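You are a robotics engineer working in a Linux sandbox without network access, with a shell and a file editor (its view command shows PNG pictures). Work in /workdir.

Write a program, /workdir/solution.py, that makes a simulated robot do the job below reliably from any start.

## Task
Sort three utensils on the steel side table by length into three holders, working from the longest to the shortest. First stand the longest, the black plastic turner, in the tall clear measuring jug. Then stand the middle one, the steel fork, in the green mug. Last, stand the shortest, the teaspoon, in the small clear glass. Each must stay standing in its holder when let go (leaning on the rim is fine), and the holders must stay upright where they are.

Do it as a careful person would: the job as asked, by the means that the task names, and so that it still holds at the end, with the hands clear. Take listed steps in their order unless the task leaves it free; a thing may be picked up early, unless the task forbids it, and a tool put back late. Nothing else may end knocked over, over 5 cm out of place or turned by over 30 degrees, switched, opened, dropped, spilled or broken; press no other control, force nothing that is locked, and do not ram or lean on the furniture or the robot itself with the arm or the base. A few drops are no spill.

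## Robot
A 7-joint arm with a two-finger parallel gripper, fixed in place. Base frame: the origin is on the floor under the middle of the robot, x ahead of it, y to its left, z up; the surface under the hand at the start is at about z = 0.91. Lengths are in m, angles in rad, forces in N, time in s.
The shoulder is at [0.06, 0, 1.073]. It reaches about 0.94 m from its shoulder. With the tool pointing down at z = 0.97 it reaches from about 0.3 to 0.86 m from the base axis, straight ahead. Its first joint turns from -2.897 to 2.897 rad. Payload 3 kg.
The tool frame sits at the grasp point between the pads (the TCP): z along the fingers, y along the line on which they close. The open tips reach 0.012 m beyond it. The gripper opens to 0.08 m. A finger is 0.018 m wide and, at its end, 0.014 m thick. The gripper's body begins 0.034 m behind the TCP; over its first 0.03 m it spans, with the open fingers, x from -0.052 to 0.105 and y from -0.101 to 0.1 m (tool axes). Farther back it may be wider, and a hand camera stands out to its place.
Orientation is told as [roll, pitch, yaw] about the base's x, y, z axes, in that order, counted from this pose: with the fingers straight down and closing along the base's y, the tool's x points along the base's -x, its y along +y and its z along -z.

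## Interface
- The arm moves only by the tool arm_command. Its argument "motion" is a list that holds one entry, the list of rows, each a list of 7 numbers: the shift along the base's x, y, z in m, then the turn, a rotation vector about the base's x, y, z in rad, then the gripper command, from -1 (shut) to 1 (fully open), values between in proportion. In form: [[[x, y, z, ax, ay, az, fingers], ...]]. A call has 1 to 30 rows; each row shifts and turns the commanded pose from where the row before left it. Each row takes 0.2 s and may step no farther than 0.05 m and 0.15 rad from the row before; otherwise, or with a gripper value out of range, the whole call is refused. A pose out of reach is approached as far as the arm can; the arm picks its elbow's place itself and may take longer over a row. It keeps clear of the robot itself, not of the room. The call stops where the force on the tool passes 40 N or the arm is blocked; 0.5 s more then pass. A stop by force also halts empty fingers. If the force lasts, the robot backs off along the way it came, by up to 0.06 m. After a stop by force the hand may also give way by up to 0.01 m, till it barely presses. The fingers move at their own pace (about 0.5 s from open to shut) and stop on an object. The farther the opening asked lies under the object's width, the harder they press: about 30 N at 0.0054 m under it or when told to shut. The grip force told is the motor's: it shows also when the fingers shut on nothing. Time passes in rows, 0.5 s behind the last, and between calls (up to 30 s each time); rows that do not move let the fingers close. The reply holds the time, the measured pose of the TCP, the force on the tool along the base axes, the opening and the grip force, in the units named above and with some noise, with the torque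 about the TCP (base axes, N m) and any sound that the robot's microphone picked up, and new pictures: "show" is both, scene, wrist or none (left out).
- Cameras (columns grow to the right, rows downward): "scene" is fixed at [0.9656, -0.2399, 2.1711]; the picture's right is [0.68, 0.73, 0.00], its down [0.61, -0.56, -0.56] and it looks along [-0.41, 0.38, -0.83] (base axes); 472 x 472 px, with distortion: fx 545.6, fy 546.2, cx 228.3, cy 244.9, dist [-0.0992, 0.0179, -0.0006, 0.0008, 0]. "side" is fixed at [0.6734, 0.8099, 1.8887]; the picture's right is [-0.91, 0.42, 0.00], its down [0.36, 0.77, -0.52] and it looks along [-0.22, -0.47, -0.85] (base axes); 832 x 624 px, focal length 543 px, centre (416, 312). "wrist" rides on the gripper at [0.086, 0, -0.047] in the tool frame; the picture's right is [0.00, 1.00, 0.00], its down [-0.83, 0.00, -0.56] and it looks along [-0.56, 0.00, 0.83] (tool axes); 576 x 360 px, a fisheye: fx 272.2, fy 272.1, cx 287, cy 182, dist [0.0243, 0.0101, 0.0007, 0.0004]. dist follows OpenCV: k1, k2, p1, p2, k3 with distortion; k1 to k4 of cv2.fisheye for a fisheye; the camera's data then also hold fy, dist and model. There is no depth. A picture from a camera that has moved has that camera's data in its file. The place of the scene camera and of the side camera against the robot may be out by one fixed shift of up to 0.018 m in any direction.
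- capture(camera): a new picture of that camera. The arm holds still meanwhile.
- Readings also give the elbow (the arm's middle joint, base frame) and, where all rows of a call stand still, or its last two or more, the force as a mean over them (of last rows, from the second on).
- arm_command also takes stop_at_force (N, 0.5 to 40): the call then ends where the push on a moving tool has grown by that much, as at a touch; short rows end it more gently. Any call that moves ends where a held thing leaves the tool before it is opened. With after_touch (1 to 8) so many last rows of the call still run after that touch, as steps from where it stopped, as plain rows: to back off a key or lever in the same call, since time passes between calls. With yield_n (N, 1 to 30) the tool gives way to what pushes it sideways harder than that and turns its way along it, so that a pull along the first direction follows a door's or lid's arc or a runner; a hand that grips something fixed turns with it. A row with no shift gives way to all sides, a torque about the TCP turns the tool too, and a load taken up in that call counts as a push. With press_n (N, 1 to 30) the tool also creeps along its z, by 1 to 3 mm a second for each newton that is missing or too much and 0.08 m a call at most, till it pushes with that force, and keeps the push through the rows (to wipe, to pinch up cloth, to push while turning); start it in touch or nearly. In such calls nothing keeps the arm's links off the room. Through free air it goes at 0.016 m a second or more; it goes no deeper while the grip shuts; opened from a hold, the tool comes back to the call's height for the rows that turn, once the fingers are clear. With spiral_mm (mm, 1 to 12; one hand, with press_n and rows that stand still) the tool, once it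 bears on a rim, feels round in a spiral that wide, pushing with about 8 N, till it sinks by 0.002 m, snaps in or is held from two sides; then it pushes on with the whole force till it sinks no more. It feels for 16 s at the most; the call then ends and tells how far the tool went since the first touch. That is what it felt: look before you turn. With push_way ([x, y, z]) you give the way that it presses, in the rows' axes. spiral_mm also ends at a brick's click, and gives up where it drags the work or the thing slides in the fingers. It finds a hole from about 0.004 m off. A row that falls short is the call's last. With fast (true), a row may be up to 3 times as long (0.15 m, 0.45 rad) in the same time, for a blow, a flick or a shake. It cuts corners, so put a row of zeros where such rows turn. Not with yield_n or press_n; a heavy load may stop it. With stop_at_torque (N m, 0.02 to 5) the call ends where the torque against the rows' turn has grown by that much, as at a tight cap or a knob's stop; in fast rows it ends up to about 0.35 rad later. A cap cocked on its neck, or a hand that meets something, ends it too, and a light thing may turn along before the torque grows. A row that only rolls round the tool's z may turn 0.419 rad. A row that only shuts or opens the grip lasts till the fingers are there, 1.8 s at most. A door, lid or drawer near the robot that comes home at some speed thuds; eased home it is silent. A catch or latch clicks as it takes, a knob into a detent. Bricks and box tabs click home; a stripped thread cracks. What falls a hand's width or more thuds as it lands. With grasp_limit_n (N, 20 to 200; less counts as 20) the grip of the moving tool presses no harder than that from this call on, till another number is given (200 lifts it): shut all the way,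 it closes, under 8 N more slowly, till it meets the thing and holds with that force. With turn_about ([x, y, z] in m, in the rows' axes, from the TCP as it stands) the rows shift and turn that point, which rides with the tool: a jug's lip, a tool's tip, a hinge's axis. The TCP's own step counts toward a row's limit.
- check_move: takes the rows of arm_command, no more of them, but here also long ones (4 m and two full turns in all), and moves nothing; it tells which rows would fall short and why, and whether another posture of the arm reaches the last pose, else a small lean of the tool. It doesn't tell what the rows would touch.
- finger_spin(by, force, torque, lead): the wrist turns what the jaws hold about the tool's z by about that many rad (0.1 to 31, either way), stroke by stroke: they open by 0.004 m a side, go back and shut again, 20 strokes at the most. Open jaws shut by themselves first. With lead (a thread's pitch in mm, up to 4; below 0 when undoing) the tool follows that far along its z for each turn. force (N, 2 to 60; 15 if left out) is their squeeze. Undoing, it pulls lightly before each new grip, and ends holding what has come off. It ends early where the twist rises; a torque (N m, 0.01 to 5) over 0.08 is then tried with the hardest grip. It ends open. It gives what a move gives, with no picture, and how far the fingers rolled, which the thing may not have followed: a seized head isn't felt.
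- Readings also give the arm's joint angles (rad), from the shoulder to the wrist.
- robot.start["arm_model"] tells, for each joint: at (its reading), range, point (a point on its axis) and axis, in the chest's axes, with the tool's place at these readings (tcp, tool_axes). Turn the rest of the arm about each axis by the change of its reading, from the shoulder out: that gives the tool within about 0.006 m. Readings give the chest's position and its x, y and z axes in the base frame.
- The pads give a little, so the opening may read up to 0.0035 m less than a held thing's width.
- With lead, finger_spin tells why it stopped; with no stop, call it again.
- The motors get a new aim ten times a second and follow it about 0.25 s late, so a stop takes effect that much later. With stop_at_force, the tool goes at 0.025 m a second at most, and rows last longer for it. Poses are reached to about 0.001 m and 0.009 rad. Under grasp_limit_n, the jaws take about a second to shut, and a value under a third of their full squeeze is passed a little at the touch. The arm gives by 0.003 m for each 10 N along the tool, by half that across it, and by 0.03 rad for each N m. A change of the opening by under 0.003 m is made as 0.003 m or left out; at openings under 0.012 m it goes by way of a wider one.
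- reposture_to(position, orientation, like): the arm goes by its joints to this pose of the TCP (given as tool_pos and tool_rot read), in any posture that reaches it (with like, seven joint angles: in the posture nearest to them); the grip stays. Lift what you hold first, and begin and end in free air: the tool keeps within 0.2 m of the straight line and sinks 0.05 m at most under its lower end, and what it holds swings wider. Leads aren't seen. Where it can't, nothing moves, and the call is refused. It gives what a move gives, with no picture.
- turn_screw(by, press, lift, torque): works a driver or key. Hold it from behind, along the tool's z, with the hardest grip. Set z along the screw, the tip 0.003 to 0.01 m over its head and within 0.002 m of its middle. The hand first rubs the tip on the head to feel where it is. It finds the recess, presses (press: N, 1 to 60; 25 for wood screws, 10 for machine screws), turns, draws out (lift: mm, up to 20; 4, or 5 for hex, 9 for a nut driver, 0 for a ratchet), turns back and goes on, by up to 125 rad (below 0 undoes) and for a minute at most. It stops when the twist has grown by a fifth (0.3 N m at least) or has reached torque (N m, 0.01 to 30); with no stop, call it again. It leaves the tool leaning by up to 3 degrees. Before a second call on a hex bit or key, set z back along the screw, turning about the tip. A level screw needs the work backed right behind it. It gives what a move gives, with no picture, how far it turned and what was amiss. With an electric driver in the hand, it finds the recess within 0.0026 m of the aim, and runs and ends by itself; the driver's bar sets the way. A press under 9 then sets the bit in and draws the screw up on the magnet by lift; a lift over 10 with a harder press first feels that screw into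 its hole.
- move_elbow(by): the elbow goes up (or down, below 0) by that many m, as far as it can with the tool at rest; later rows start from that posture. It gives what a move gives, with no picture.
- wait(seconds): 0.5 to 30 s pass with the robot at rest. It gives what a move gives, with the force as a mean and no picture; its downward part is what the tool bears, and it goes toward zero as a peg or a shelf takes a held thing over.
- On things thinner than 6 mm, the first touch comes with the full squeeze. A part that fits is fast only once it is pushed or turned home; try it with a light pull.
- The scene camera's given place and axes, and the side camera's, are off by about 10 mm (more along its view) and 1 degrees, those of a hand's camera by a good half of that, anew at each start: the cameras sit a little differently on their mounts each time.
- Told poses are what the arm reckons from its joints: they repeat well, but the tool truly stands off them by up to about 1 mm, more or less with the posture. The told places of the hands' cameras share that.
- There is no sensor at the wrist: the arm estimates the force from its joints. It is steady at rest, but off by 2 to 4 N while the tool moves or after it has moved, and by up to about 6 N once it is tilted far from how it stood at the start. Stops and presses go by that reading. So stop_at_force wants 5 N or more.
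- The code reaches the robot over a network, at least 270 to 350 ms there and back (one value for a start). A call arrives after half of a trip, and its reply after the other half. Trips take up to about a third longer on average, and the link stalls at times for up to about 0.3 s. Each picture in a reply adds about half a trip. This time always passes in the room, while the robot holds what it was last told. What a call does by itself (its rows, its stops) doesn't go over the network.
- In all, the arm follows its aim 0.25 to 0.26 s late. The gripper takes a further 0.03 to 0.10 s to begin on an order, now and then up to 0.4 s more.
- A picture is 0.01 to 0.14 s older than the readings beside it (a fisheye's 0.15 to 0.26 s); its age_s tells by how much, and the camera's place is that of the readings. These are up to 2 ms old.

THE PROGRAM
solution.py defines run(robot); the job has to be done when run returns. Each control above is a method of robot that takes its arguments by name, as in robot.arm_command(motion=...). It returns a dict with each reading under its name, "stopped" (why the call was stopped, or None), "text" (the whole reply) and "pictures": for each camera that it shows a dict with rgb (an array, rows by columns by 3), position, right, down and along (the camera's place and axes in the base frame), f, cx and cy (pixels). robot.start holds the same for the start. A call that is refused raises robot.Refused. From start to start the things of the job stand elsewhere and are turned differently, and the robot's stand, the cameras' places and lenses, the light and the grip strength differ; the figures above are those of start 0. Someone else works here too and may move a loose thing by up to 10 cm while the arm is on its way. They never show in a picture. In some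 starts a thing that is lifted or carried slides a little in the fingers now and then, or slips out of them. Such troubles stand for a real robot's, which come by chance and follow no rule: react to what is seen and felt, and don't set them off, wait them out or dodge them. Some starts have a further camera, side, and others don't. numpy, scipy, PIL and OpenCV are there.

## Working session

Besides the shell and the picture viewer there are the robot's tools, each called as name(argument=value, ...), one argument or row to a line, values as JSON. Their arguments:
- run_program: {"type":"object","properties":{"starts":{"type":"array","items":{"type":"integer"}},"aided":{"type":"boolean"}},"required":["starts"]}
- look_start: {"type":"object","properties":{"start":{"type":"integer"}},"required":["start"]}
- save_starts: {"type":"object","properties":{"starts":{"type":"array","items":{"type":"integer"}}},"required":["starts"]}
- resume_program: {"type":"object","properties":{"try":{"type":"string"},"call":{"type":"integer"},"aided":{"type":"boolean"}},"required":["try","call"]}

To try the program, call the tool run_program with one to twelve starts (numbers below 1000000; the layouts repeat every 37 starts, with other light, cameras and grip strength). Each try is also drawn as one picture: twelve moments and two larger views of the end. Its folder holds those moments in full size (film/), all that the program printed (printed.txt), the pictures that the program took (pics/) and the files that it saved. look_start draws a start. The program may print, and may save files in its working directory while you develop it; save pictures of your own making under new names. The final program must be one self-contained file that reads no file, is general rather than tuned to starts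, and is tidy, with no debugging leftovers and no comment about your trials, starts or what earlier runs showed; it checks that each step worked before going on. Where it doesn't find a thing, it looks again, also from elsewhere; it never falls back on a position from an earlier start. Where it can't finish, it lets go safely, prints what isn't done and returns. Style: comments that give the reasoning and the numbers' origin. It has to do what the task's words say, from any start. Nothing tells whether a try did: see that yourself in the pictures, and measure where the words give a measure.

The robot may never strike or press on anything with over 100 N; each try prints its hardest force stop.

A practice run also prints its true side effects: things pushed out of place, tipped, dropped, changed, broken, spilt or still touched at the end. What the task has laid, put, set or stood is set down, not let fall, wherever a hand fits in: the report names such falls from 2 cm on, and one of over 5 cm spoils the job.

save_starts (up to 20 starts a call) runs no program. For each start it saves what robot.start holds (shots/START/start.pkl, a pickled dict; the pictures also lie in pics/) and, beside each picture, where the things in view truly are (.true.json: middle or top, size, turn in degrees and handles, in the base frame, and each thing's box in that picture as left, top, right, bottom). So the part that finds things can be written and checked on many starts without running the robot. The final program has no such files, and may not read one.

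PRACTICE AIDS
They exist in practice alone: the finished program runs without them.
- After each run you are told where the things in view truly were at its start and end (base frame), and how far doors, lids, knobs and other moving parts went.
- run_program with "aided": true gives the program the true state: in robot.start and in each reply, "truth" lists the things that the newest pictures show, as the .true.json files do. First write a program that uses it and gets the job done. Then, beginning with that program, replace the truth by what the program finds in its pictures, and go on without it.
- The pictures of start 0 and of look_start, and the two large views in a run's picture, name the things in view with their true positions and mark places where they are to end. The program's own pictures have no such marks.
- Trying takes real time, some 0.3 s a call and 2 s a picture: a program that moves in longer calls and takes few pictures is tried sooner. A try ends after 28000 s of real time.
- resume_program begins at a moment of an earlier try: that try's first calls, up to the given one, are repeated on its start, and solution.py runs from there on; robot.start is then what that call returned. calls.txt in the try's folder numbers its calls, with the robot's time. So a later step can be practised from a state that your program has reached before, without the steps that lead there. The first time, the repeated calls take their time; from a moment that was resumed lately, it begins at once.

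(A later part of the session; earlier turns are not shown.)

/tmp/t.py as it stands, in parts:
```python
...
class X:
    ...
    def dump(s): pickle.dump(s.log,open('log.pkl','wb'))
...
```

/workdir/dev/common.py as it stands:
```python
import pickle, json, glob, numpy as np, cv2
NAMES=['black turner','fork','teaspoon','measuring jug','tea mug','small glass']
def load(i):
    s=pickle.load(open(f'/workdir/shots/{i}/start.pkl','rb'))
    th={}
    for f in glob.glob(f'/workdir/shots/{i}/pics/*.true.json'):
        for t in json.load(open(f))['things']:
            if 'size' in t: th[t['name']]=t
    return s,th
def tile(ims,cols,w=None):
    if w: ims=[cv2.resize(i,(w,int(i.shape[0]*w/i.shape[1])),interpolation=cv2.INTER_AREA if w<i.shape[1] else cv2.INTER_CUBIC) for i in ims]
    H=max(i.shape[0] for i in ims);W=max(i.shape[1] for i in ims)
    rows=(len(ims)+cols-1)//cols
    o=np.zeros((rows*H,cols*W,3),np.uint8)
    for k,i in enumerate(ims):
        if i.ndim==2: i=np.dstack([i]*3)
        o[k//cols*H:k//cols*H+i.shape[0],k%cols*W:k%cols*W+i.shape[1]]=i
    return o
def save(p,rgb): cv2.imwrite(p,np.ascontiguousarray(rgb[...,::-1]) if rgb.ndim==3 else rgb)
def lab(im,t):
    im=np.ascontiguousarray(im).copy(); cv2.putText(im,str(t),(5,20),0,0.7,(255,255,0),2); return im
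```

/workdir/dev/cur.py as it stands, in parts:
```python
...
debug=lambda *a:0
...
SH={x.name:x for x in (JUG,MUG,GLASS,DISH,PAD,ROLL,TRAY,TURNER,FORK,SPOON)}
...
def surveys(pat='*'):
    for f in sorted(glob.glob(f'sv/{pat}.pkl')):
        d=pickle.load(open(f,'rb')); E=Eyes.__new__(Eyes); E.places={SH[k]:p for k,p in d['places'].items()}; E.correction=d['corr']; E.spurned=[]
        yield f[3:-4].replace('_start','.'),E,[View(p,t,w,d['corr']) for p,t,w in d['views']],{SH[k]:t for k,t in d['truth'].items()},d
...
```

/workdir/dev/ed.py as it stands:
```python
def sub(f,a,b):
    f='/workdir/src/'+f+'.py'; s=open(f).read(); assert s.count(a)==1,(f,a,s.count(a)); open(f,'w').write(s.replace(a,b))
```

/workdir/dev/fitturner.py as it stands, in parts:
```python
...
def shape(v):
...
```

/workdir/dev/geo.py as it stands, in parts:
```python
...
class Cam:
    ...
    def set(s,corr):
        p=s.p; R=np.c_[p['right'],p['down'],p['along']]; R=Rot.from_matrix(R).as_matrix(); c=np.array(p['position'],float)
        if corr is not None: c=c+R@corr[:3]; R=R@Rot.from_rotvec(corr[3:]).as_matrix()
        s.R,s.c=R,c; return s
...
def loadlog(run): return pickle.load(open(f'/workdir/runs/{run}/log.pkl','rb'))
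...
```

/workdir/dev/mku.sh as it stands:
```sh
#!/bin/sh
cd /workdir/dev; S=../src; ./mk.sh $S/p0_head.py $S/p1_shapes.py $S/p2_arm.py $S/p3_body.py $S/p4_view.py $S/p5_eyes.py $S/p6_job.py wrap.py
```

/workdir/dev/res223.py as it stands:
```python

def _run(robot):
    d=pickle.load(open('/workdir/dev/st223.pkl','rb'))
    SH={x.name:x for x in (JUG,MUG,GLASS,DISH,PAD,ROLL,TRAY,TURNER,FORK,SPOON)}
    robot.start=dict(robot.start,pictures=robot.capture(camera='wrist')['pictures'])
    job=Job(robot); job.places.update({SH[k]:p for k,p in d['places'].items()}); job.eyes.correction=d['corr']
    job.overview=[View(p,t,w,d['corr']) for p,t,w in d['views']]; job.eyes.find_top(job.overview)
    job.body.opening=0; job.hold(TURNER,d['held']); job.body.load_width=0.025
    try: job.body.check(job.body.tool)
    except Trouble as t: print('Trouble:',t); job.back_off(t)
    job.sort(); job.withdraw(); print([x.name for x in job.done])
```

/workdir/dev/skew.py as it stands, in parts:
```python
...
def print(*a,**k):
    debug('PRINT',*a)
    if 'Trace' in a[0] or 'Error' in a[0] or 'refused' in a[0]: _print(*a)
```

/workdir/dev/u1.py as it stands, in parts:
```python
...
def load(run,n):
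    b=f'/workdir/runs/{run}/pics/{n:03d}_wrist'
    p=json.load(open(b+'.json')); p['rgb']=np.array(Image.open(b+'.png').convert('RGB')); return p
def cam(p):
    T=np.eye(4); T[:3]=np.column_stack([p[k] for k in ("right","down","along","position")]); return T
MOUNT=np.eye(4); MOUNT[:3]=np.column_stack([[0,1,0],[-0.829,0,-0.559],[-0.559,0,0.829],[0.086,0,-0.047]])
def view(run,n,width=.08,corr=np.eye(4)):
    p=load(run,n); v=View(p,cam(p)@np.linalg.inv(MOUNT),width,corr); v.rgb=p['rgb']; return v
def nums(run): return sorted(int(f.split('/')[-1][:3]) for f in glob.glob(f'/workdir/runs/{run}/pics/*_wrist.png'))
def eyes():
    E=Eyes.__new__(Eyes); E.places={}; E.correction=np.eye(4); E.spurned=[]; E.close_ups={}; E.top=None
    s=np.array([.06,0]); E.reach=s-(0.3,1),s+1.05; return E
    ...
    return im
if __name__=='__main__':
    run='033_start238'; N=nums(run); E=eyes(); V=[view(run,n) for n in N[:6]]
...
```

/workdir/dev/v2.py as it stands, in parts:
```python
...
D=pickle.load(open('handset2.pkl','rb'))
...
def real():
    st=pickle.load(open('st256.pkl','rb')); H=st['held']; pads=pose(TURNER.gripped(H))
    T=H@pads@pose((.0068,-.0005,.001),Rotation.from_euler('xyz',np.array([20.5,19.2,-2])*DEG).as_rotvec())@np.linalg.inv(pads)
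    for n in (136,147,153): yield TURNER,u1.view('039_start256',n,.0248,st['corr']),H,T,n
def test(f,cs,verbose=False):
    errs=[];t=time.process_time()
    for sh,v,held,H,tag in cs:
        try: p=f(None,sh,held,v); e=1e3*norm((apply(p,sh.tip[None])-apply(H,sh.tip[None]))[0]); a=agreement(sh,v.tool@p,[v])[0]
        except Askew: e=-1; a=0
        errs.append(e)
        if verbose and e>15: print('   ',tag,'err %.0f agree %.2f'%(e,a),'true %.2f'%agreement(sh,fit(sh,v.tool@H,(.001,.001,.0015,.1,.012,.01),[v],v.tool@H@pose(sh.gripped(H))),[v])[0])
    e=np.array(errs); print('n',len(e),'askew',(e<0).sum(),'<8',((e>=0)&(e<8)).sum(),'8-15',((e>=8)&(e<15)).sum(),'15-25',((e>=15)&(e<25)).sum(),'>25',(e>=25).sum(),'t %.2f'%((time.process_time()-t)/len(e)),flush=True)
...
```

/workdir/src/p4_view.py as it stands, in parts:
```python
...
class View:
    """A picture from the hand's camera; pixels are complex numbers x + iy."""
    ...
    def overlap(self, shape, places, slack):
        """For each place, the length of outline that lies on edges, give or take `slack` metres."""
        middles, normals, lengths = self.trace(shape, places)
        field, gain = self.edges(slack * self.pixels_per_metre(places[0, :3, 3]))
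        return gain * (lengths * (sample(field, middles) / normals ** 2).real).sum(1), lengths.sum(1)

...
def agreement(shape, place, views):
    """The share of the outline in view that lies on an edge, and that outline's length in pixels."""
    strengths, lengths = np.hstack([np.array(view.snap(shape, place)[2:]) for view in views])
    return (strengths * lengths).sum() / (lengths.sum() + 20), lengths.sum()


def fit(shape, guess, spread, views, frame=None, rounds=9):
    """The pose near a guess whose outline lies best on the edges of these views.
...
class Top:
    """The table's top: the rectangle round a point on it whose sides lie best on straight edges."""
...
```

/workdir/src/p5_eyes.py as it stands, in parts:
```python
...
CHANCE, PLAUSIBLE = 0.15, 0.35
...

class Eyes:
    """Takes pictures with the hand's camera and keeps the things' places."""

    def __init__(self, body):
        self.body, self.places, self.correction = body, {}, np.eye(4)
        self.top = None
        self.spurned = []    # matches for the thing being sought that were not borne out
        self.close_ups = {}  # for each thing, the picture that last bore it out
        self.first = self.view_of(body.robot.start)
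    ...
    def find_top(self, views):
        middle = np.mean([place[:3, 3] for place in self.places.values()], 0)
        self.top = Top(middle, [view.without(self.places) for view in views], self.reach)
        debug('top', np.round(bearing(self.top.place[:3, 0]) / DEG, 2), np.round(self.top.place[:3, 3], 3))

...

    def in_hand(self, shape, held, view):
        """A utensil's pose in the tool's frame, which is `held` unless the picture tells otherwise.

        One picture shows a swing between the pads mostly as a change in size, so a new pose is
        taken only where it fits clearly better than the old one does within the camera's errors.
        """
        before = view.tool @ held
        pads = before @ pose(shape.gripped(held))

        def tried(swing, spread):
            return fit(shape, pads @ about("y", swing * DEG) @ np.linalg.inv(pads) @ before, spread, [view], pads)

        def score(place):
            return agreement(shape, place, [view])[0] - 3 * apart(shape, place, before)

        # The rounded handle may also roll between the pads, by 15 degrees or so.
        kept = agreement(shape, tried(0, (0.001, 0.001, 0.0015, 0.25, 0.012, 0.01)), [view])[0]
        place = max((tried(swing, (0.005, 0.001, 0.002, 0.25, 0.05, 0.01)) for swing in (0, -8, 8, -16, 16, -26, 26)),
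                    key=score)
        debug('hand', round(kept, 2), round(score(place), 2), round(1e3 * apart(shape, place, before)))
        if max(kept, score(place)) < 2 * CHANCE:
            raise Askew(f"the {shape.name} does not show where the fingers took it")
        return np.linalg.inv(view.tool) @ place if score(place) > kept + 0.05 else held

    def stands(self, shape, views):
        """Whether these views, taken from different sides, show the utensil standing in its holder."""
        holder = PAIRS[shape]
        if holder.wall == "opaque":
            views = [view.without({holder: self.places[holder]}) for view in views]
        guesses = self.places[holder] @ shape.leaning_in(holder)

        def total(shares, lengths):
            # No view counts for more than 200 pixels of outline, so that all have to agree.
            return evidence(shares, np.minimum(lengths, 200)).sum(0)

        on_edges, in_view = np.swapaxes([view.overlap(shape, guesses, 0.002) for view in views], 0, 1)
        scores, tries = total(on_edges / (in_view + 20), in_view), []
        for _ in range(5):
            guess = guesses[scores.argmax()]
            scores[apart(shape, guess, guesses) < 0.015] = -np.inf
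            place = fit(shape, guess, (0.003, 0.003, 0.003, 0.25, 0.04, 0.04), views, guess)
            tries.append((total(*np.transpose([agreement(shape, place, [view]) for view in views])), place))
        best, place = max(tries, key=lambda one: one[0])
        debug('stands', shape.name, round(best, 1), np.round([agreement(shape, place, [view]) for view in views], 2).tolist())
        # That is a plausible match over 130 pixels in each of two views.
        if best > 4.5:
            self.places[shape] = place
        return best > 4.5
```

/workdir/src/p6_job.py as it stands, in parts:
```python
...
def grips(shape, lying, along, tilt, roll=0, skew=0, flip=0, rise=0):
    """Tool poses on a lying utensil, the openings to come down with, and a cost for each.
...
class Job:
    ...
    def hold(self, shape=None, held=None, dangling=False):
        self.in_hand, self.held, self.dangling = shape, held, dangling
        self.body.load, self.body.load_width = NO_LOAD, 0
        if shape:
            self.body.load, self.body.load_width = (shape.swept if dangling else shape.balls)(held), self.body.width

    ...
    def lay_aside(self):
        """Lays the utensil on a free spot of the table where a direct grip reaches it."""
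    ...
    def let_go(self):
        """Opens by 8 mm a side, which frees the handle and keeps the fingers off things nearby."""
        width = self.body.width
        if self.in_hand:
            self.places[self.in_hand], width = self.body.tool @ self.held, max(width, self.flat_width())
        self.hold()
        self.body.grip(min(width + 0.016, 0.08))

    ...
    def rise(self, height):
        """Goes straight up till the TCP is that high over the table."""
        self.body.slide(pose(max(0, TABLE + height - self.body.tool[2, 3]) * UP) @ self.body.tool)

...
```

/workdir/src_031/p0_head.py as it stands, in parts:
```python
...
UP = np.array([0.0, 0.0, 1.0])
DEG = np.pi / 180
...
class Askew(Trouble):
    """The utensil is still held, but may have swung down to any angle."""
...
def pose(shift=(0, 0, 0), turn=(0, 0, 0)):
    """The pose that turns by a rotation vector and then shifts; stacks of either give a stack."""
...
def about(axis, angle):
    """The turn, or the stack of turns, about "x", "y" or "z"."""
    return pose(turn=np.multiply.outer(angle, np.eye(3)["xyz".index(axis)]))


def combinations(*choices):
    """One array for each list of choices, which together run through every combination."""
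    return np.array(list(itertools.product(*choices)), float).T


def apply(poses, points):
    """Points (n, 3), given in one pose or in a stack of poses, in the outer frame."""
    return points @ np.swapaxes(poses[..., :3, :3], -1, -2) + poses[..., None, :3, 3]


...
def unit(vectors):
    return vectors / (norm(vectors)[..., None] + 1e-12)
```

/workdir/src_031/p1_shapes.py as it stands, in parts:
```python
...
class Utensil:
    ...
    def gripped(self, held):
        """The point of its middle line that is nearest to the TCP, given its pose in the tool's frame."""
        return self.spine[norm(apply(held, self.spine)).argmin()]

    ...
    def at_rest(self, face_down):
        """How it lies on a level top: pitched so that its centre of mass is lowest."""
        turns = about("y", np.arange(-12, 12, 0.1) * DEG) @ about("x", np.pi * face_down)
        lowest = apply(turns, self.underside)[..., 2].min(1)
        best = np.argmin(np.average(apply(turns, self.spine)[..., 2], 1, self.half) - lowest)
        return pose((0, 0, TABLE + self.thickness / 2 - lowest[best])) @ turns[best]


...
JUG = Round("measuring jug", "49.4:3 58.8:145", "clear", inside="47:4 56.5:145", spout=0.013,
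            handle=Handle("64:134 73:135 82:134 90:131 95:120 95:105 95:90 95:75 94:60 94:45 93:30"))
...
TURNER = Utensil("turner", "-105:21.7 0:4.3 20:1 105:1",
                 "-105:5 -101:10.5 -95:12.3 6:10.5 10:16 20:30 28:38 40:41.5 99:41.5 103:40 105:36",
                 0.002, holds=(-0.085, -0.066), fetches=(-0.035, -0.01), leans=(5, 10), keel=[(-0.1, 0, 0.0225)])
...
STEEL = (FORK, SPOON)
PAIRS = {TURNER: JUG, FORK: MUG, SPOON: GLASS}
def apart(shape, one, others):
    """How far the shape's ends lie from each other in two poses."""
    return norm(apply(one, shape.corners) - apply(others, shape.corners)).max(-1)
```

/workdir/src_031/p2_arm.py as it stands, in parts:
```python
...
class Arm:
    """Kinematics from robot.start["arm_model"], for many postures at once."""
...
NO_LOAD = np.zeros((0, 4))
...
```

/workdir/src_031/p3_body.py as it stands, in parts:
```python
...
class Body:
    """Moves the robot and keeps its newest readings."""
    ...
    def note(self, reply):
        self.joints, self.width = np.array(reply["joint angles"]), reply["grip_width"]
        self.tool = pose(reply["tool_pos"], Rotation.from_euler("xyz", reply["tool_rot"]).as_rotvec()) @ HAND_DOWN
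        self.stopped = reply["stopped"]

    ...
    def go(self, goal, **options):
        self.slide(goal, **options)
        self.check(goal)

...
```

```bash
cd /workdir; cp -r src src_039; cd dev; export OMP_NUM_THREADS=1; cat > e39.py <<'E'
from ed import sub
s=open('/workdir/src/p5_eyes.py').read()
a=s.index('    def in_hand('); b=s.index('    def stands(')
new='''    def in_hand(self, shape, held, view):
        """A utensil's pose in the tool's frame, which is `held` unless the picture tells otherwise.

        One picture shows a swing between the pads mostly as a change in size, so a new pose is
        taken only where it fits clearly better than the old one does within the camera's errors.
        """
        before, pads = view.tool @ held, pose(shape.gripped(held))
        # The rounded handle may also roll between the pads; 15 degrees or so do no harm.
        kept = agreement(shape, fit(shape, before, (0.001, 0.001, 0.0015, 0.25, 0.012, 0.01), [view], before @ pads),
                         [view])[0]
        # A slide, a swing and a roll each pass in part for the others, so all their mixtures are tried.
        slide, swing, roll = combinations(np.linspace(-0.015, 0.015, 13), np.linspace(-33, 33, 23) * DEG,
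                                          np.linspace(-30, 30, 7) * DEG)
        guesses = (before @ pads @ pose(np.outer(slide, [1, 0, 0])) @ about("y", swing) @ about("x", roll)
                   @ np.linalg.inv(pads))
        on_edges, in_view = view.overlap(shape, guesses, 0.0015)
        places = [fit(shape, guess, (0.002, 0.001, 0.0015, 0.12, 0.035, 0.015), [view], guess @ pads)
                  for guess in best_apart(shape, guesses, on_edges / (in_view + 20), 6, 0.008)]
        # Each 10 mm of change has to gain a hundredth in agreement.
        score, place = max(((agreement(shape, place, [view])[0] - apart(shape, place, before), place)
                            for place in places), key=lambda one: one[0])
        debug('hand', round(kept, 2), round(score, 2), round(1e3 * apart(shape, place, before)))
        if max(kept, score) < (2 * CHANCE if shape in STEEL else 0.6):
            raise Askew(f"the {shape.name} does not show where the fingers took it")
        if score < kept + 0.05:
            return held
        # A pose that far off is too unsure for a holder with 15 to 25 mm to spare, and the hold is poor.
        if apart(shape, place, before) > 0.025:
            raise Askew(f"the {shape.name} has swung in the fingers")
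        return np.linalg.inv(view.tool) @ place

'''
s=s[:a]+new+s[b:]
open('/workdir/src/p5_eyes.py','w').write(s)
sub('p5_eyes','''        scores, tries = total(on_edges / (in_view + 20), in_view), []
        for _ in range(5):
            guess = guesses[scores.argmax()]
            scores[apart(shape, guess, guesses) < 0.015] = -np.inf
            place =''','''        tries = []
        for guess in best_apart(shape, guesses, total(on_edges / (in_view + 20), in_view), 5, 0.015):
            place =''')
sub('p5_eyes','''class Eyes:''','''def best_apart(shape, places, scores, count, distance):
    """So many of these places, the best first, each at least that far from the better ones."""
    for _ in range(count):
        place = places[scores.argmax()]
        scores = np.where(apart(shape, place, places) < distance, -np.inf, scores)
        yield place


class Eyes:''')
E
python e39.py; cat > v8.py <<'E'
from v2 import *
test(Eyes.in_hand,real(),1)
test(Eyes.in_hand,((SH[d['shape']],View(d['pic'],d['tool'],d['width'],d['corr']),d['held'],pose(d['c']-d['c0'])@d['held'],(d['run'],d['i'])) for d in D[::2]),1)
E
python v8.py; cat ../src/p2_arm.py; cat lay.py | head -40; ls sv | wc -l
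```

```text
n 3 askew 3 <8 0 8-15 0 15-25 0 >25 0 t 0.40
    ('018_start43', 74) err 16 agree 0.87 true 0.78
    ('018_start43', 120) err 17 agree 0.88 true 0.79
    ('020_start129', 155) err 22 agree 0.53 true 0.41
    ('020_start84', 212) err 18 agree 0.62 true 0.52
n 172 askew 0 <8 165 8-15 3 15-25 4 >25 0 t 0.46
# ---------------------------------------------------------------- the arm's model

def row_of_balls(start, end, count, radius):
    return [(*point, radius) for point in np.linspace(start, end, count)]


# Balls (x, y, z, radius in the tool frame) that cover the hand: the spans of the robot's
# description, shared out among its parts as the hand shows in profile.
HAND_BALLS = np.array(
    row_of_balls((0, -0.082, -0.057), (0, 0.082, -0.057), 9, 0.024)        # palm
    + row_of_balls((0, -0.076, -0.086), (0, 0.076, -0.086), 5, 0.034)      # back of the hand
    + row_of_balls((-0.039, -0.012, -0.056), (-0.039, 0.012, -0.056), 2, 0.018)  # box on its side
    + row_of_balls((0.093, -0.006, -0.062), (0.093, 0.006, -0.062), 2, 0.022)    # camera
    + row_of_balls((0.07, 0, -0.08), (0.045, 0, -0.092), 2, 0.012)         # camera's stalk
    + [(0, 0, -0.135, 0.072), (0, 0, -0.2, 0.058), (0, 0, -0.25, 0.055)])  # last link


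MAST = (-0.17, 0.16, 0.04, 3.0)  # the pole on the robot's own stand: x, y, radius, top


def finger_balls(opening):
    """Balls over both fingers, which are 18 mm wide and 14 mm thick at the tip."""
    return np.array([(0, side * (opening / 2 + out), z, radius) for side in (-1, 1)
                     for out, z, radius in ((0.007, 0.003, 0.011), (0.014, -0.019, 0.015))])


class Arm:
    """Kinematics from robot.start["arm_model"], for many postures at once."""

    def __init__(self, start):
        model, chest = start["arm_model"], np.array(start["chest position"])
        self.home = np.array(model["at"])
        self.low, self.high = np.array(model["range"]).T
        self.points = np.array(model["point"]) + chest
        self.axes = unit(np.array(model["axis"]))
        self.shoulder = self.points[0]
        self.tool = pose(model["tcp"] + chest,
                         Rotation.from_matrix(np.array(model["tool_axes"]).T).as_rotvec())

    def forward(self, joints):
        """The tool's poses, and a point and the axis of each joint."""
        link = np.tile(np.eye(4), (len(joints), 1, 1))
        points, axes = [], []
        for point, axis, angle in zip(self.points, self.axes, (joints - self.home).T):
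            points.append(link[:, :3, :3] @ point + link[:, :3, 3])
            axes.append(link[:, :3, :3] @ axis)
            cross, angle = np.cross(np.eye(3), axis), angle[:, None, None]
            link[:, :3, :3] = link[:, :3, :3] @ (np.eye(3) + np.sin(angle) * cross
                                                 + (1 - np.cos(angle)) * (cross @ cross))
            link[:, :3, 3] = points[-1] - link[:, :3, :3] @ point
        return link @ self.tool, np.stack(points, 1), np.stack(axes, 1)

    def solve(self, goals, joints, settle=0):
        """Damped least squares from these postures; gives the postures and their misses.

        For `settle` further rounds the spare freedom eases the joints off their ends and keeps
        the elbow up.  Without it the steps are the shortest, as are the robot's own in a row.
        """
        for step in range(settle + 15):
            tools, points, axes = self.forward(joints)
            # A turn of 1 rad counts as 0.3 m.
            miss = np.hstack([goals[..., :3, 3] - tools[:, :3, 3], 0.3 * turn_between(tools, goals)])
            columns = np.concatenate([np.cross(axes, tools[:, None, :3, 3] - points), 0.3 * axes], 2)
            rows = columns.transpose(0, 2, 1)
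            ease = np.zeros_like(joints)
            if step < settle:
                ease = np.clip(joints, self.low + 0.4, self.high - 0.4) - joints
                ease[:, 2] -= 0.1 * joints[:, 2]
            change = ease + (columns @ np.linalg.solve(rows @ columns + 2e-4 * np.eye(6),
                                                       miss[..., None] - rows @ ease[..., None]))[..., 0]
            change /= np.maximum(1, np.abs(change).max(1, keepdims=True) / 0.35)
            joints = np.clip(joints + change, self.low + 0.04, self.high - 0.04)
        return joints, norm(miss)

    def bend(self, joints, points):
        """The nearest postures that have the TCP at these points, however the tool turns."""
        for _ in range(8):
            tools, pivots, axes = self.forward(joints)
            columns = np.cross(axes, tools[:, None, :3, 3] - pivots)
            change = (columns @ np.linalg.solve(columns.transpose(0, 2, 1) @ columns + 1e-3 * np.eye(3),
                                                (points - tools[:, :3, 3])[..., None]))[..., 0]
            joints = np.clip(joints + np.clip(change, -0.3, 0.3), self.low + 0.04, self.high - 0.04)
            joints[:, 3] = np.maximum(joints[:, 3], 0.56)
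        return joints

    def seeds(self, goals):
        """Eight postures for each goal to search from, spread over the wrist's two rolls."""
        wrists = [(-1.4, -2.6), (-1.4, -0.5), (-1.4, 1.2), (0, -3), (0, -1.5), (0, 0), (1.4, -2), (1.4, 0.5)]
        joints = np.tile([[0, 0.3, 0, 1.7, five, 1.2, seven] for five, seven in wrists], (len(goals), 1, 1))
        joints[:, :, 0] = bearing(goals[:, :3, 3] - self.shoulder)[:, None]
        return joints

    def overreach(self, tools):
        """A guess at the elbow's strain from the wrist's distance alone; infinite out of reach."""
        # The wrist lies 0.2075 m behind the TCP and 0.088 m off the tool's axis, to any side;
        # the straight arm holds it 0.719 m from the shoulder.
        shoulder = apply(np.linalg.inv(tools), self.shoulder[None])[..., 0, :]
        distance = np.hypot(norm(shoulder[..., :2]) - 0.088, shoulder[..., 2] + 0.2075)
        return np.where(distance > 0.719, np.inf, np.clip((distance - 0.70) / 0.01, 0, None))

    def strain(self, joints):
        """0 for an easy posture; it grows near the joints' ends and with a straight elbow or wrist."""
        to_end = np.minimum(joints - self.low, self.high - joints)
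        # The elbow is straight at 0.47 rad, where the arm cannot follow a row outward, and the
        # wrist at 0, where its two rolls line up and would have to spin.  Turned past 1.9 rad,
        # the shoulder could take the hand behind the mast, from where no route leads back.
        short = np.column_stack([0.3 - to_end, 0.85 - joints[:, 3], 0.45 - joints[:, 5], np.abs(joints[:, 4]) - 2.2])
        return np.where((joints[:, 3] > 0.56) & (joints[:, 5] > 0.15) & (np.abs(joints[:, 0]) < 1.9),
                        6 * np.clip(short, 0, None).sum(1) + 0.3 * np.abs(joints[:, 2]), np.inf)

    def clearance(self, joints, obstacles, opening, load):
        """The least gap from hand, arm and load (balls in the tool frame) to anything else."""
        tools, points, axes = self.forward(joints)
        elbow, wrist = points[:, 3], points[:, 5]
        # Wrist and forearm are about 0.11 m thick, and bulge along the sixth axis.
        links = np.stack([wrist, wrist + 0.055 * axes[:, 5], wrist - 0.055 * axes[:, 5]]
                         + [wrist + share * (elbow - wrist) for share in (0.25, 0.5, 0.75, 1)], 1)
        obstacles = [*obstacles, MAST]
        gap = np.minimum(hand_clearance(tools, obstacles, opening, load),
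                         np.minimum(gaps(links, obstacles), links[..., 2] - TABLE).min(1) - 0.058)
        # The robot's own column and upper arm, as rods of 0.085 m radius.
        balls = np.vstack([HAND_BALLS, load])
        centres = apply(tools, balls[:, :3]) - self.shoulder
        for rod in (-0.35 * UP[None], elbow - self.shoulder):
            along = np.clip((centres @ rod[:, :, None]) / (rod ** 2).sum(1)[:, None, None], 0, 1)
            gap = np.minimum(gap, (norm(centres - along * rod[:, None]) - balls[:, 3]).min(1) - 0.085)
        return gap


def gaps(points, obstacles):
    """Distance from points to the nearest of these blocks."""
    gap = np.full(points.shape[:-1], 1.0)
    for x, y, radius, top, *hollow in obstacles:
        distance = np.sqrt((points[..., 0] - x) ** 2 + (points[..., 1] - y) ** 2)
        aside = np.maximum(distance - radius, hollow[0] - distance) if hollow else distance - radius
        above = points[..., 2] - top
        gap = np.minimum(gap, np.where((aside > 0) & (above > 0), np.sqrt(aside ** 2 + above ** 2),
                                       np.maximum(aside, above)))
    return gap


def hand_clearance(tools, obstacles, opening, load):
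    """The least gap round the hand.  Only the fingers and the load are meant to meet the table."""
    balls = np.vstack([HAND_BALLS, finger_balls(opening), load])
    centres = apply(tools, balls[:, :3])
    # The table's height is known exactly, so a gap to it counts as 8 mm more than others.
    over_table = centres[..., :len(HAND_BALLS), 2] - HAND_BALLS[:, 3] - TABLE + 0.008
    return np.minimum((gaps(centres, obstacles) - balls[:, 3]).min(-1), over_table.min(-1))


NO_LOAD = np.zeros((0, 4))


@dataclass
class Plan:
    """One of several candidate moves: its tool poses, the postures there, and its cost."""
    index: int
    tools: np.ndarray
    joints: np.ndarray
    cost: float


def plan_moves(arm, joints_now, moves, costs, obstacles, opening, load=NO_LOAD, most=60):
    """Plans for the candidate moves that the arm can make, the cheapest first.

    A move is a list of tool poses along a line; the first is the most hemmed in and the last
    is the one in free air, where the arm arrives.
    """
    def crowding(gap):
        # 4 mm is about what the places are good to; a gap under 30 mm is taken only at need.
        return np.where(gap < 0.004, np.inf, 3 * np.clip(1 - gap / 0.03, 0, None) ** 2)

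    # The costly search for postures is spent on the moves that look best without it.
    rough = costs + arm.overreach(moves).max(1)
    tried = np.flatnonzero(np.isfinite(rough))
    rough[tried] += crowding(hand_clearance(moves[tried], obstacles, opening, load).min(1))
    tried = np.argsort(rough)[:min(most, np.isfinite(rough).sum())]
    if not len(tried):
        return []
    joints = arm.seeds(moves[tried, 0])
    tried, joints = np.repeat(tried, joints.shape[1]), joints.reshape(-1, 7)
    postures, strain, gap = [], 0, 1
    for key in range(moves.shape[1]):
        joints, miss = arm.solve(moves[tried, key], joints, settle=0 if key else 25)
        postures.append(joints)
        strain = np.maximum(strain, np.where(miss < 5e-4, arm.strain(joints), np.inf))
        gap = np.minimum(gap, arm.clearance(joints, obstacles, opening, load))
    total = costs[tried] + strain + crowding(gap) + 0.1 * np.abs(joints - joints_now).sum(1)
    postures, plans = np.stack(postures, 1), {}
    for k in np.argsort(total)[:np.isfinite(total).sum()]:
        plans.setdefault(tried[k], Plan(tried[k], moves[tried[k]], postures[k], total[k]))
    return list(plans.values())
from common import *
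from geo import *
# all layouts in the dish frame over an ortho picture of start 0
s,th=load(0); c=Cam(s['pictures']['side'])
def frame(th):
    t=th['black turner']; a=np.radians(t['yaw']+85); R=np.array([[np.cos(a),-np.sin(a)],[np.sin(a),np.cos(a)]])
    return np.array(t['centre'][:2])+R@[-.0145,.049],R
d0,R0=frame(th)
o=np.array([-.35,1.35,.91]); px=.0016
im=c.warp(o,[px,0,0],[0,-px,0],950,950).copy()
col=dict(zip(NAMES,[(255,255,255),(255,0,0),(255,160,0),(0,200,255),(0,255,0),(0,0,255)]))
def uv(p): return int((p[0]-o[0])/px),int((o[1]-p[1])/px)
for i in range(37):
    s,th=load(i); d,R=frame(th)
    f=lambda p:d0+R0@R.T@(np.array(p[:2])-d)
    cv2.circle(im,uv(f([.06,0])),3,(255,0,255),-1)
    for n in NAMES[1:]:
        t=th[n]; p=np.array(t['centre'][:2])
        if n in('fork','teaspoon'):
            h=np.array([np.cos(np.radians(t['yaw'])),np.sin(np.radians(t['yaw']))])*(.097 if n=='fork' else .07)
            cv2.line(im,uv(f(p-h)),uv(f(p+h)),col[n],1); cv2.circle(im,uv(f(p+h)),3,col[n],-1)
        else: cv2.circle(im,uv(f(p)),5,col[n],2)
save('a.png',im)
42
```

save_starts(
  starts=[256],
)

```text
shots/256: start.pkl, pics/000_scene.true.json, pics/000_wrist.true.json, pics/000_side.true.json
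```

```bash
cd /workdir/dev; export OMP_NUM_THREADS=1; cat > v9.py <<'E'
from cur import *
import u1,os
class Done(BaseException): pass
def mkjob(start,places,top):
    job=Job.__new__(Job); b=job.body=Body.__new__(Body); b.arm=Arm(start); b.opening=0; b.load,b.load_width=NO_LOAD,0; b.note(dict(start,stopped=None)); b.width=.025
    job.eyes=E=Eyes.__new__(Eyes); E.places=job.places=dict(places); E.top=top
    job.lost,job.done,job.overview,job.laid,job.misses,job.bumps=set(),set(),[1],[],[],[]; job.in_hand=None
    def arrive(plan): raise Done(plan)
    job.arrive=arrive; return job
def cases():
    if not os.path.exists('v9.pkl'):
        out=[]
        st=pickle.load(open('st256.pkl','rb')); run='039_start256'; V=[u1.view(run,n,corr=st['corr']) for n in u1.nums(run)[:9]]
        E=u1.eyes(); E.places={SH[k]:p for k,p in st['places'].items() if k!='turner'}; E.find_top(V)
        out.append(('256',pickle.load(open('../shots/256/start.pkl','rb')),{s.name:p for s,p in E.places.items()},E.top.__dict__))
        seen=set()
        for name,E,V,T,d in surveys():
            n=int(name.split('.')[1])
            if n%37 in seen: continue
            seen.add(n%37); s=np.array([.06,0]); E.reach=s-(0.3,1),s+1.05
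            for sh in PAIRS: E.places.pop(sh,None)
            E.find_top(V)
            for sh in STEEL: E.places[sh]=pose((*T[sh]['centre'][:2],0))@about('z',T[sh]['yaw']*DEG)@sh.rests[0]
            start=loadlog(name.replace('.','_start'))[0][2]; start={k:v for k,v in start.items() if k!='pictures'}
            out.append((name,start,{s.name:p for s,p in E.places.items()},E.top.__dict__))
        pickle.dump(out,open('v9.pkl','wb'))
    for name,start,places,top in pickle.load(open('v9.pkl','rb')):
        t=Top.__new__(Top); t.__dict__=top; yield name,start,{SH[k]:p for k,p in places.items()},t
def nominal(sh,tilt=35):
    lying=sh.rests[0]; tools,_,_=grips(sh,lying,np.array([sh.holds[0]]),np.array([tilt])); return np.linalg.inv(tools[0])@lying
if __name__=='__main__':
  for k,(name,start,places,top) in enumerate(cases()):
    if k%2!=int(sys.argv[1]): continue
    s=name
    for dangling,lost in ((0,0),(1,0),(1,1)):
        job=mkjob(start,places,top); job.hold(TURNER,nominal(TURNER),bool(dangling)); job.lost={JUG} if lost else set(); t=time.process_time()
        try: job.lay_aside()
        except Done as d: s+=' | %5.2f'%d.args[0].cost
        except Trouble as e: s+=' |  NONE'
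        s+=' (%.1fs)'%(time.process_time()-t)
    print(s,flush=True)
E
python v9.py 0 > o0.txt; python v9.py 1 > o1.txt; cat o0.txt o1.txt
```

```text
256 |  1.60 (1.2s) |  1.62 (1.9s) |  1.74 (1.7s)
012.13 |  1.82 (1.2s) |  2.03 (1.1s) |  2.42 (0.6s)
012.16 |  1.43 (1.1s) |  1.57 (1.8s) |  1.57 (1.4s)
012.4 |  2.38 (0.7s) |  2.54 (0.7s) |  3.69 (0.5s)
012.9 |  2.09 (0.8s) |  2.18 (1.1s) |  2.84 (0.4s)
013.19 |  1.91 (1.4s) |  2.01 (2.5s) |  2.62 (1.4s)
013.22 |  1.61 (1.4s) |  1.66 (2.0s) |  1.66 (1.5s)
013.24 |  2.08 (0.6s) |  2.61 (0.7s) |  2.91 (0.5s)
016.25 |  1.74 (1.4s) |  1.85 (2.8s) |  2.18 (1.8s)
016.27 |  1.77 (1.6s) |  1.87 (2.9s) |  1.89 (3.0s)
016.29 |  1.68 (1.1s) |  1.85 (2.1s) |  2.50 (1.0s)
016.31 |  1.50 (1.7s) |  2.26 (1.9s) |  2.77 (0.6s)
016.33 |  1.38 (1.3s) |  1.55 (2.6s) |  1.55 (2.4s)
016.36 |  1.96 (1.4s) |  2.31 (2.7s) |  2.61 (1.2s)
018.40 |  1.56 (1.4s) |  1.65 (2.6s) |  2.17 (2.0s)
018.45 |  1.49 (1.5s) |  1.55 (3.0s) |  1.55 (2.6s)
018.49 |  1.54 (1.3s) |  1.62 (2.5s) |  1.62 (2.9s)
018.55 |  1.66 (1.4s) |  2.33 (2.5s) |  2.33 (1.5s)
012.11 |  1.63 (1.5s) |  2.08 (2.6s) |  2.08 (2.3s)
012.15 |  1.81 (1.0s) |  1.90 (0.9s) |  3.47 (0.5s)
012.2 |  2.01 (1.0s) |  2.04 (1.8s) |  2.43 (0.8s)
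012.5 |  1.48 (1.3s) |  1.62 (2.5s) |  1.62 (2.5s)
013.17 |  1.52 (1.3s) |  1.59 (2.6s) |  1.59 (3.1s)
013.21 |  1.76 (1.0s) |  1.80 (1.0s) |  3.30 (0.7s)
013.23 |  2.17 (1.1s) |  2.28 (1.3s) |  3.38 (0.6s)
014.0 |  1.76 (1.4s) |  2.03 (1.6s) |  2.83 (0.5s)
016.26 |  2.09 (1.0s) |  2.54 (1.2s) |  2.65 (0.7s)
016.28 |  1.66 (1.3s) |  2.08 (2.0s) |  3.25 (0.5s)
016.30 |  1.66 (1.6s) |  1.74 (2.8s) |  2.59 (2.3s)
016.32 |  1.90 (1.4s) |  1.98 (2.9s) |  2.08 (2.2s)
016.34 |  1.65 (1.3s) |  1.69 (2.6s) |  2.14 (1.0s)
018.38 |  1.86 (1.4s) |  2.01 (2.6s) |  2.29 (2.8s)
018.43 |  2.06 (1.0s) |  2.11 (1.2s) |  2.87 (0.5s)
018.47 |  1.46 (1.4s) |  1.61 (3.0s) |  1.71 (3.0s)
018.51 |  1.45 (1.3s) |  1.70 (2.9s) |  1.70 (2.1s)
018.57 |  1.88 (0.9s) |  2.11 (1.1s) |  2.11 (0.7s)
```

```bash
cd /workdir/dev; export OMP_NUM_THREADS=1; cat > e40.py <<'E'
from ed import sub
sub('p6_job','''def trails(tools, far_end):''','''def retreat(tool, distance):
    """The pose that lies so far up and back along the fingers."""
    return pose(distance * unit(UP - tool[:3, 2])) @ tool


def trails(tools, far_end):''')
sub('p6_job','''        self.dangling = False                 # whether it may have swung down from that pose
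''','''        self.taken = None                     # that pose as it was when the fingers shut
        self.dangling = False                 # whether it may have swung down since
''')
sub('p6_job','''        self.hold(shape, pose(apply(held, shape.gripped(held)[None])[0] * [0, -1, 0]) @ held)
''','''        self.taken = pose(apply(held, shape.gripped(held)[None])[0] * [0, -1, 0]) @ held
        self.hold(shape, self.taken)
''')
sub('p6_job','''        shape = self.in_hand
        rest = shape.at_rest(''','''        shape = self.in_hand
        # However it has shifted since, the hand goes down as it gripped: so it is sure to clear the table.
        self.hold(shape, self.taken, dangling=self.dangling or self.held is not self.taken)
        rest = shape.at_rest(''')
sub('p6_job','''        # Up and back along the fingers is away from the handle, which leans the other way.
        self.body.go(pose(0.07 * unit(UP - down[:3, 2])) @ self.body.tool)
''','''        self.body.go(retreat(self.body.tool, 0.07))  # away from the handle, which leans the other way
''')
sub('p6_job','''            self.body.slide(pose(0.05 * unit(UP - self.body.tool[:3, 2])) @ self.body.tool)
''','''            self.body.slide(retreat(self.body.tool, 0.05))
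''')
sub('p6_job','''            self.let_go()
        self.rise(0.3)''','''            self.let_go()
            self.body.slide(retreat(self.body.tool, 0.07))
        self.rise(0.3)''')
E
python e40.py; cat wrap.py mk.sh; cat > t63.py <<'E'
from u1 import *
st=pickle.load(open('st256.pkl','rb')); run='039_start256'
st['views']=[(load(run,n),cam(load(run,n))@np.linalg.inv(MOUNT),.08) for n in nums(run)[:9]]
print(st['places'].keys()); pickle.dump(st,open('st256b.pkl','wb'))
E
python t63.py; sed -e 's/st223/st256b/' -e 's/job.hold(TURNER,d\[.held.\]);/job.taken=d["held"]; job.hold(TURNER,job.taken); job.lost={FORK,SPOON};/' res223.py > res256.py; cat res256.py
```

```text
import pickle, time, traceback
LOG=[]
np.set_printoptions(suppress=True)
def debug(*a):
    with open('debug.txt','a') as f: _print(len(LOG)-1,*a,file=f)
class Rec:
    def __init__(s,r): s._r=r; s.start=r.start; s.Refused=r.Refused; LOG.append(('start',{},r.start))
    def __getattr__(s,n):
        def f(**k):
            o=getattr(s._r,n)(**k); LOG.append((n,k,o)); return o
        return f
_run=run
_print=print
def print(*a,**k):
    if not k: debug('PRINT',*a)
    _print(*a,**k)
def run(robot):
    t=time.process_time()
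    try: _run(Rec(robot))
    except Exception: print(traceback.format_exc()[-350:])
    finally:
        debug('cpu',round(time.process_time()-t)); pickle.dump(LOG,open('log.pkl','wb'))
#!/bin/sh
cd /workdir/dev; cat "$@" > /workdir/solution.py
dict_keys(['green mug', 'dish', 'measuring jug', 'small glass', 'paper roll', 'ham tray', 'greasing pad', 'turner'])

def _run(robot):
    d=pickle.load(open('/workdir/dev/st256b.pkl','rb'))
    SH={x.name:x for x in (JUG,MUG,GLASS,DISH,PAD,ROLL,TRAY,TURNER,FORK,SPOON)}
    robot.start=dict(robot.start,pictures=robot.capture(camera='wrist')['pictures'])
    job=Job(robot); job.places.update({SH[k]:p for k,p in d['places'].items()}); job.eyes.correction=d['corr']
    job.overview=[View(p,t,w,d['corr']) for p,t,w in d['views']]; job.eyes.find_top(job.overview)
    job.body.opening=0; job.taken=d["held"]; job.hold(TURNER,job.taken); job.lost={FORK,SPOON}; job.body.load_width=0.025
    try: job.body.check(job.body.tool)
    except Trouble as t: print('Trouble:',t); job.back_off(t)
    job.sort(); job.withdraw(); print([x.name for x in job.done])
```

```bash
cd /workdir/dev; export OMP_NUM_THREADS=1; cat >> t63.py <<'E'
for t in json.load(open('/workdir/shots/256/pics/000_side.true.json'))['things'] if 0 else []: pass
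J=json.load(open('/workdir/shots/256/pics/000_side.true.json')); J=J if isinstance(J,list) else [v for v in J.values() if isinstance(v,list)][0]
for t in J:
    if t['name'] in ('fork','teaspoon'):
        print(t); sh=TRUE[t['name']]; st['places'][sh.name]=pose((*t['centre'][:2],0))@about('z',t['yaw']*DEG)@sh.rests[0]
pickle.dump(st,open('st256b.pkl','wb'))
E
python t63.py; sed -i 's/ job.lost={FORK,SPOON};//' res256.py; ./mku.sh; cat res256.py >> ../solution.py; python -m py_compile ../solution.py
```

```text
dict_keys(['green mug', 'dish', 'measuring jug', 'small glass', 'paper roll', 'ham tray', 'greasing pad', 'turner'])
{'name': 'fork', 'centre': [0.745, 0.408, 0.921], 'size': [0.195, 0.025, 0.022], 'yaw': 109.0, 'tilt': 0, 'foot_top_z': [0.91, 0.932], 'handles': [[0.753, 0.382, 0.917]], 'box': [589, 453, 694, 545]}
{'name': 'teaspoon', 'centre': [0.494, 0.443, 0.917], 'size': [0.14, 0.029, 0.014], 'yaw': 86.0, 'tilt': 0, 'foot_top_z': [0.91, 0.924], 'handles': [[0.492, 0.423, 0.917]], 'box': [544, 337, 625, 364]}
```

resume_program(
  try="039_start256",
  call=110,
)

```text
start 256: the program ran to its end; ended at 651 s after 235 calls; force stops 0; side effects: none; picture: runs/045_start256/film.png
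truly, at the start (base frame, m): black turner middle [0.222, 0.323, 0.932], turned -85.0 degrees; measuring jug middle [0.524, -0.01, 0.982], turned 144.0 degrees; fork middle [0.745, 0.408, 0.921], turned 109.0 degrees; tea mug middle [0.459, 0.267, 0.957], turned 177.0 degrees; teaspoon middle [0.494, 0.443, 0.917], turned 86.0 degrees; small glass middle [0.315, 0.477, 0.95], turned -48.0 degrees
truly, at the end (base frame, m): black turner middle [0.565, -0.042, 1.008], turned -46.0 degrees; measuring jug middle [0.525, -0.01, 0.982], turned 144.0 degrees; fork middle [0.459, 0.285, 0.998], turned -48.0 degrees; tea mug middle [0.459, 0.267, 0.957], turned 177.0 degrees; teaspoon middle [0.297, 0.477, 0.975], turned 3.0 degrees; small glass middle [0.315, 0.477, 0.95], turned -48.0 degrees; white dish middle [0.207, 0.372, 0.921], turned 135.0 degrees; ham slice middle [0.114, 0.623, 0.958], its own corners [[0.155, 0.601, 0.952], [0.082, 0.658, 0.95], [0.078, 0.653, 0.953], [0.163, 0.597, 0.955]], 28% lying open; cured ham slice middle [0.087, 0.532, 0.953], its own corners [[0.105, 0.572, 0.953], [0.046, 0.515, 0.951], [0.068, 0.488, 0.957], [0.13, 0.548, 0.955]], 64% lying open; ham slice middle [0.149, 0.67, 0.956], its own corners [[0.185, 0.655, 0.956], [0.119, 0.702, 0.954], [0.102, 0.678, 0.958], [0.161, 0.63, 0.953]], 30% lying open; ham slice middle [0.142, 0.655, 0.95], its own corners [[0.199, 0.651, 0.95], [0.136, 0.713, 0.95], [0.082, 0.678, 0.95], [0.152, 0.597, 0.95]], 100% lying open; ham slice middle [0.072, 0.592, 0.95], its own corners [[0.132, 0.574, 0.95], [0.066, 0.649, 0.95], [0.015, 0.613, 0.95], [0.077, 0.533, 0.95]], 100% lying open; drain shelf middle [0.073, 0.591, 0.931], turned 133.0 degrees; ham slice middle [0.044, 0.577, 0.961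], its own corners [[0.061, 0.58, 0.976], [0.037, 0.603, 0.964], [0.021, 0.558, 0.966], [0.056, 0.561, 0.969]], 46% lying open; greasing pad middle [0.403, 0.757, 0.942], turned 135.0 degrees; ham pan middle [0.073, 0.591, 0.943], turned 133.0 degrees
Trouble: the turner has swung in the fingers.
Trouble: the turner has swung in the fingers.
Trouble: the utensil slipped out of the fingers.
Trouble: the utensil slipped out of the fingers.
['fork', 'turner', 'teaspoon']
```

```bash
cd /workdir; grep -v -e route runs/045_start256/debug.txt | cut -c1-150 | head -90
```

```text
1 top 45.0 [0.519 0.346 0.91 ]
3 hand 0.47 0.74 64
3 PRINT Trouble: the turner has swung in the fingers.
5 lay 313 82 1.86
14 laid None [-0.2  0.9 -0.5]
21 search turner [ 0.775 -0.003  0.923] [  0.84 851.54] [2.57, 3.33, 1.25, 1.39]
23 search turner [ 0.775 -0.003  0.923] [   0.84 1307.6 ] [2.89, 3.75, 1.7, 1.83]
23 follow turner 0.83 0.83 456 0.2
23 pick turner 0 3.66 [[0.656, 0.0, 0.755], [-0.086, 0.0, 0.006]]
27 follow turner 0.84 0.84 725 1.1
29 follow turner 0.7 0.7 736 0.4
30 down None [-0.1  0.1 -0.4]
31 shut 0.0244
31 inland [0. 0. 0.] False
38 hand 0.54 0.84 25
38 PRINT Trouble: the turner has swung in the fingers.
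40 lay 319 78 1.84
49 laid None [ 0.6 -0.2  0.4]
56 search turner [ 0.74  -0.003  0.923] [  0.86 888.51] [2.84, 3.51, 1.23, 1.45]
58 search turner [ 0.74  -0.003  0.923] [   0.86 1342.8 ] [3.18, 3.86, 1.41, 1.59]
58 follow turner 0.82 0.82 454 0.2
58 pick turner 11 1.27 [[0.656, 0.0, 0.755], [-0.067, 0.0, 0.004]]
62 follow turner 0.88 0.88 621 1.0
64 follow turner 0.77 0.77 777 1.1
65 down None [-0.   0.1 -0.5]
66 shut 0.0237
66 inland [0. 0. 0.] True
74 hand 0.86 0.86 7
74 follow measuring jug 0.54 0.54 749 2.6
74 stand turner 21 0.69
84 hand 0.75 0.86 8
84 stand turner 21 1.22
86 hand 0.86 0.86 2
87 in None [-0.1 -0.2  0.3] 0.0235
89 in None [0.  0.1 1.2] 0.0235
97 stands turner 13.8 [[0.7, 588.22], [0.57, 531.88]]
97 pick fork 0 0.37 [[0.572, -0.0, -0.82], [-0.028, 0.0, 0.016]]
103 follow fork 0.52 0.57 1080 0.6
105 follow fork 0.57 0.41 1416 2.8
106 down None [-0.5 -0.2  0.9]
107 shut 0.0077
107 inland [0. 0. 0.] True
110 PRINT Trouble: the utensil slipped out of the fingers.
117 search fork [0.717 0.399 0.91 ] [   0.61 1132.76] [2.66, 2.24, 1.46, 1.24]
120 search fork [0.717 0.399 0.91 ] [   0.63 1791.34] [3.1, 2.64, 1.75, 1.53]
120 follow fork 0.48 0.65 658 0.3
120 pick fork 28 3.24 [[-0.21, -0.0, -0.978], [-0.028, 0.0, 0.015]]
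124 follow fork 0.71 0.51 607 2.5
126 follow fork 0.63 0.39 1047 1.2
127 down None [-0.3 -0.8  0.6]
128 shut 0.008
128 inland [0. 0. 0.] True
129 lay 507 89 0.74
133 laid None [0.1 0.9 0.4]
135 pick fork 0 0.24 [[0.572, -0.0, -0.82], [-0.028, 0.0, 0.016]]
139 follow fork 0.59 0.59 1079 3.0
141 follow fork 0.62 0.48 1409 1.7
142 down None [ 0.3 -0.6  0.7]
143 shut 0.0078
143 inland [0. 0. 0.] True
145 PRINT Trouble: the utensil slipped out of the fingers.
151 search fork [0.679 0.363 0.91 ] [   0.61 1168.81] [2.69, 2.38, 1.41, 0.98]
153 search fork [0.679 0.363 0.91 ] [   0.62 1793.64] [3.03, 2.66, 1.75, 1.37]
153 follow fork 0.51 0.62 625 0.3
153 pick fork 4 1.03 [[0.307, -0.0, -0.952], [-0.028, -0.0, 0.015]]
156 follow fork 0.65 0.6 1193 1.0
158 follow fork 0.61 0.46 1418 2.7
159 down None [-0.   0.   0.7]
160 shut 0.0077
160 inland [0. 0. 0.] True
168 hand 0.59 0.59 9
168 follow green mug 0.64 0.64 488 2.3
168 stand fork 9 0.31
173 hand 0.56 0.56 5
174 in None [ 0.  -0.  -0.2] 0.0073
176 in None [0.5 0.3 1.2] 0.0073
185 stands fork 8.5 [[0.37, 221.7], [0.53, 256.94]]
185 pick teaspoon 115 3.68 [[-0.21, -0.0, -0.978], [-0.01, 0.0, 0.014]]
191 follow teaspoon 0.52 0.59 443 1.2
193 follow teaspoon 0.58 0.53 486 2.0
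194 down None [ 0.6 -0.5 -0.1]
195 shut 0.0059
195 inland [0. 0. 0.] True
196 lay 764 78 0.87
199 laid None [0.6 0.6 0.4]
201 pick teaspoon 1 0.73 [[0.572, -0.0, -0.82], [-0.028, 0.0, 0.016]]
207 follow teaspoon 0.47 0.58 464 2.8
209 follow teaspoon 0.5 0.55 634 0.7
210 down None [ 0.5 -0.2 -0.4]
211 shut 0.0063
```

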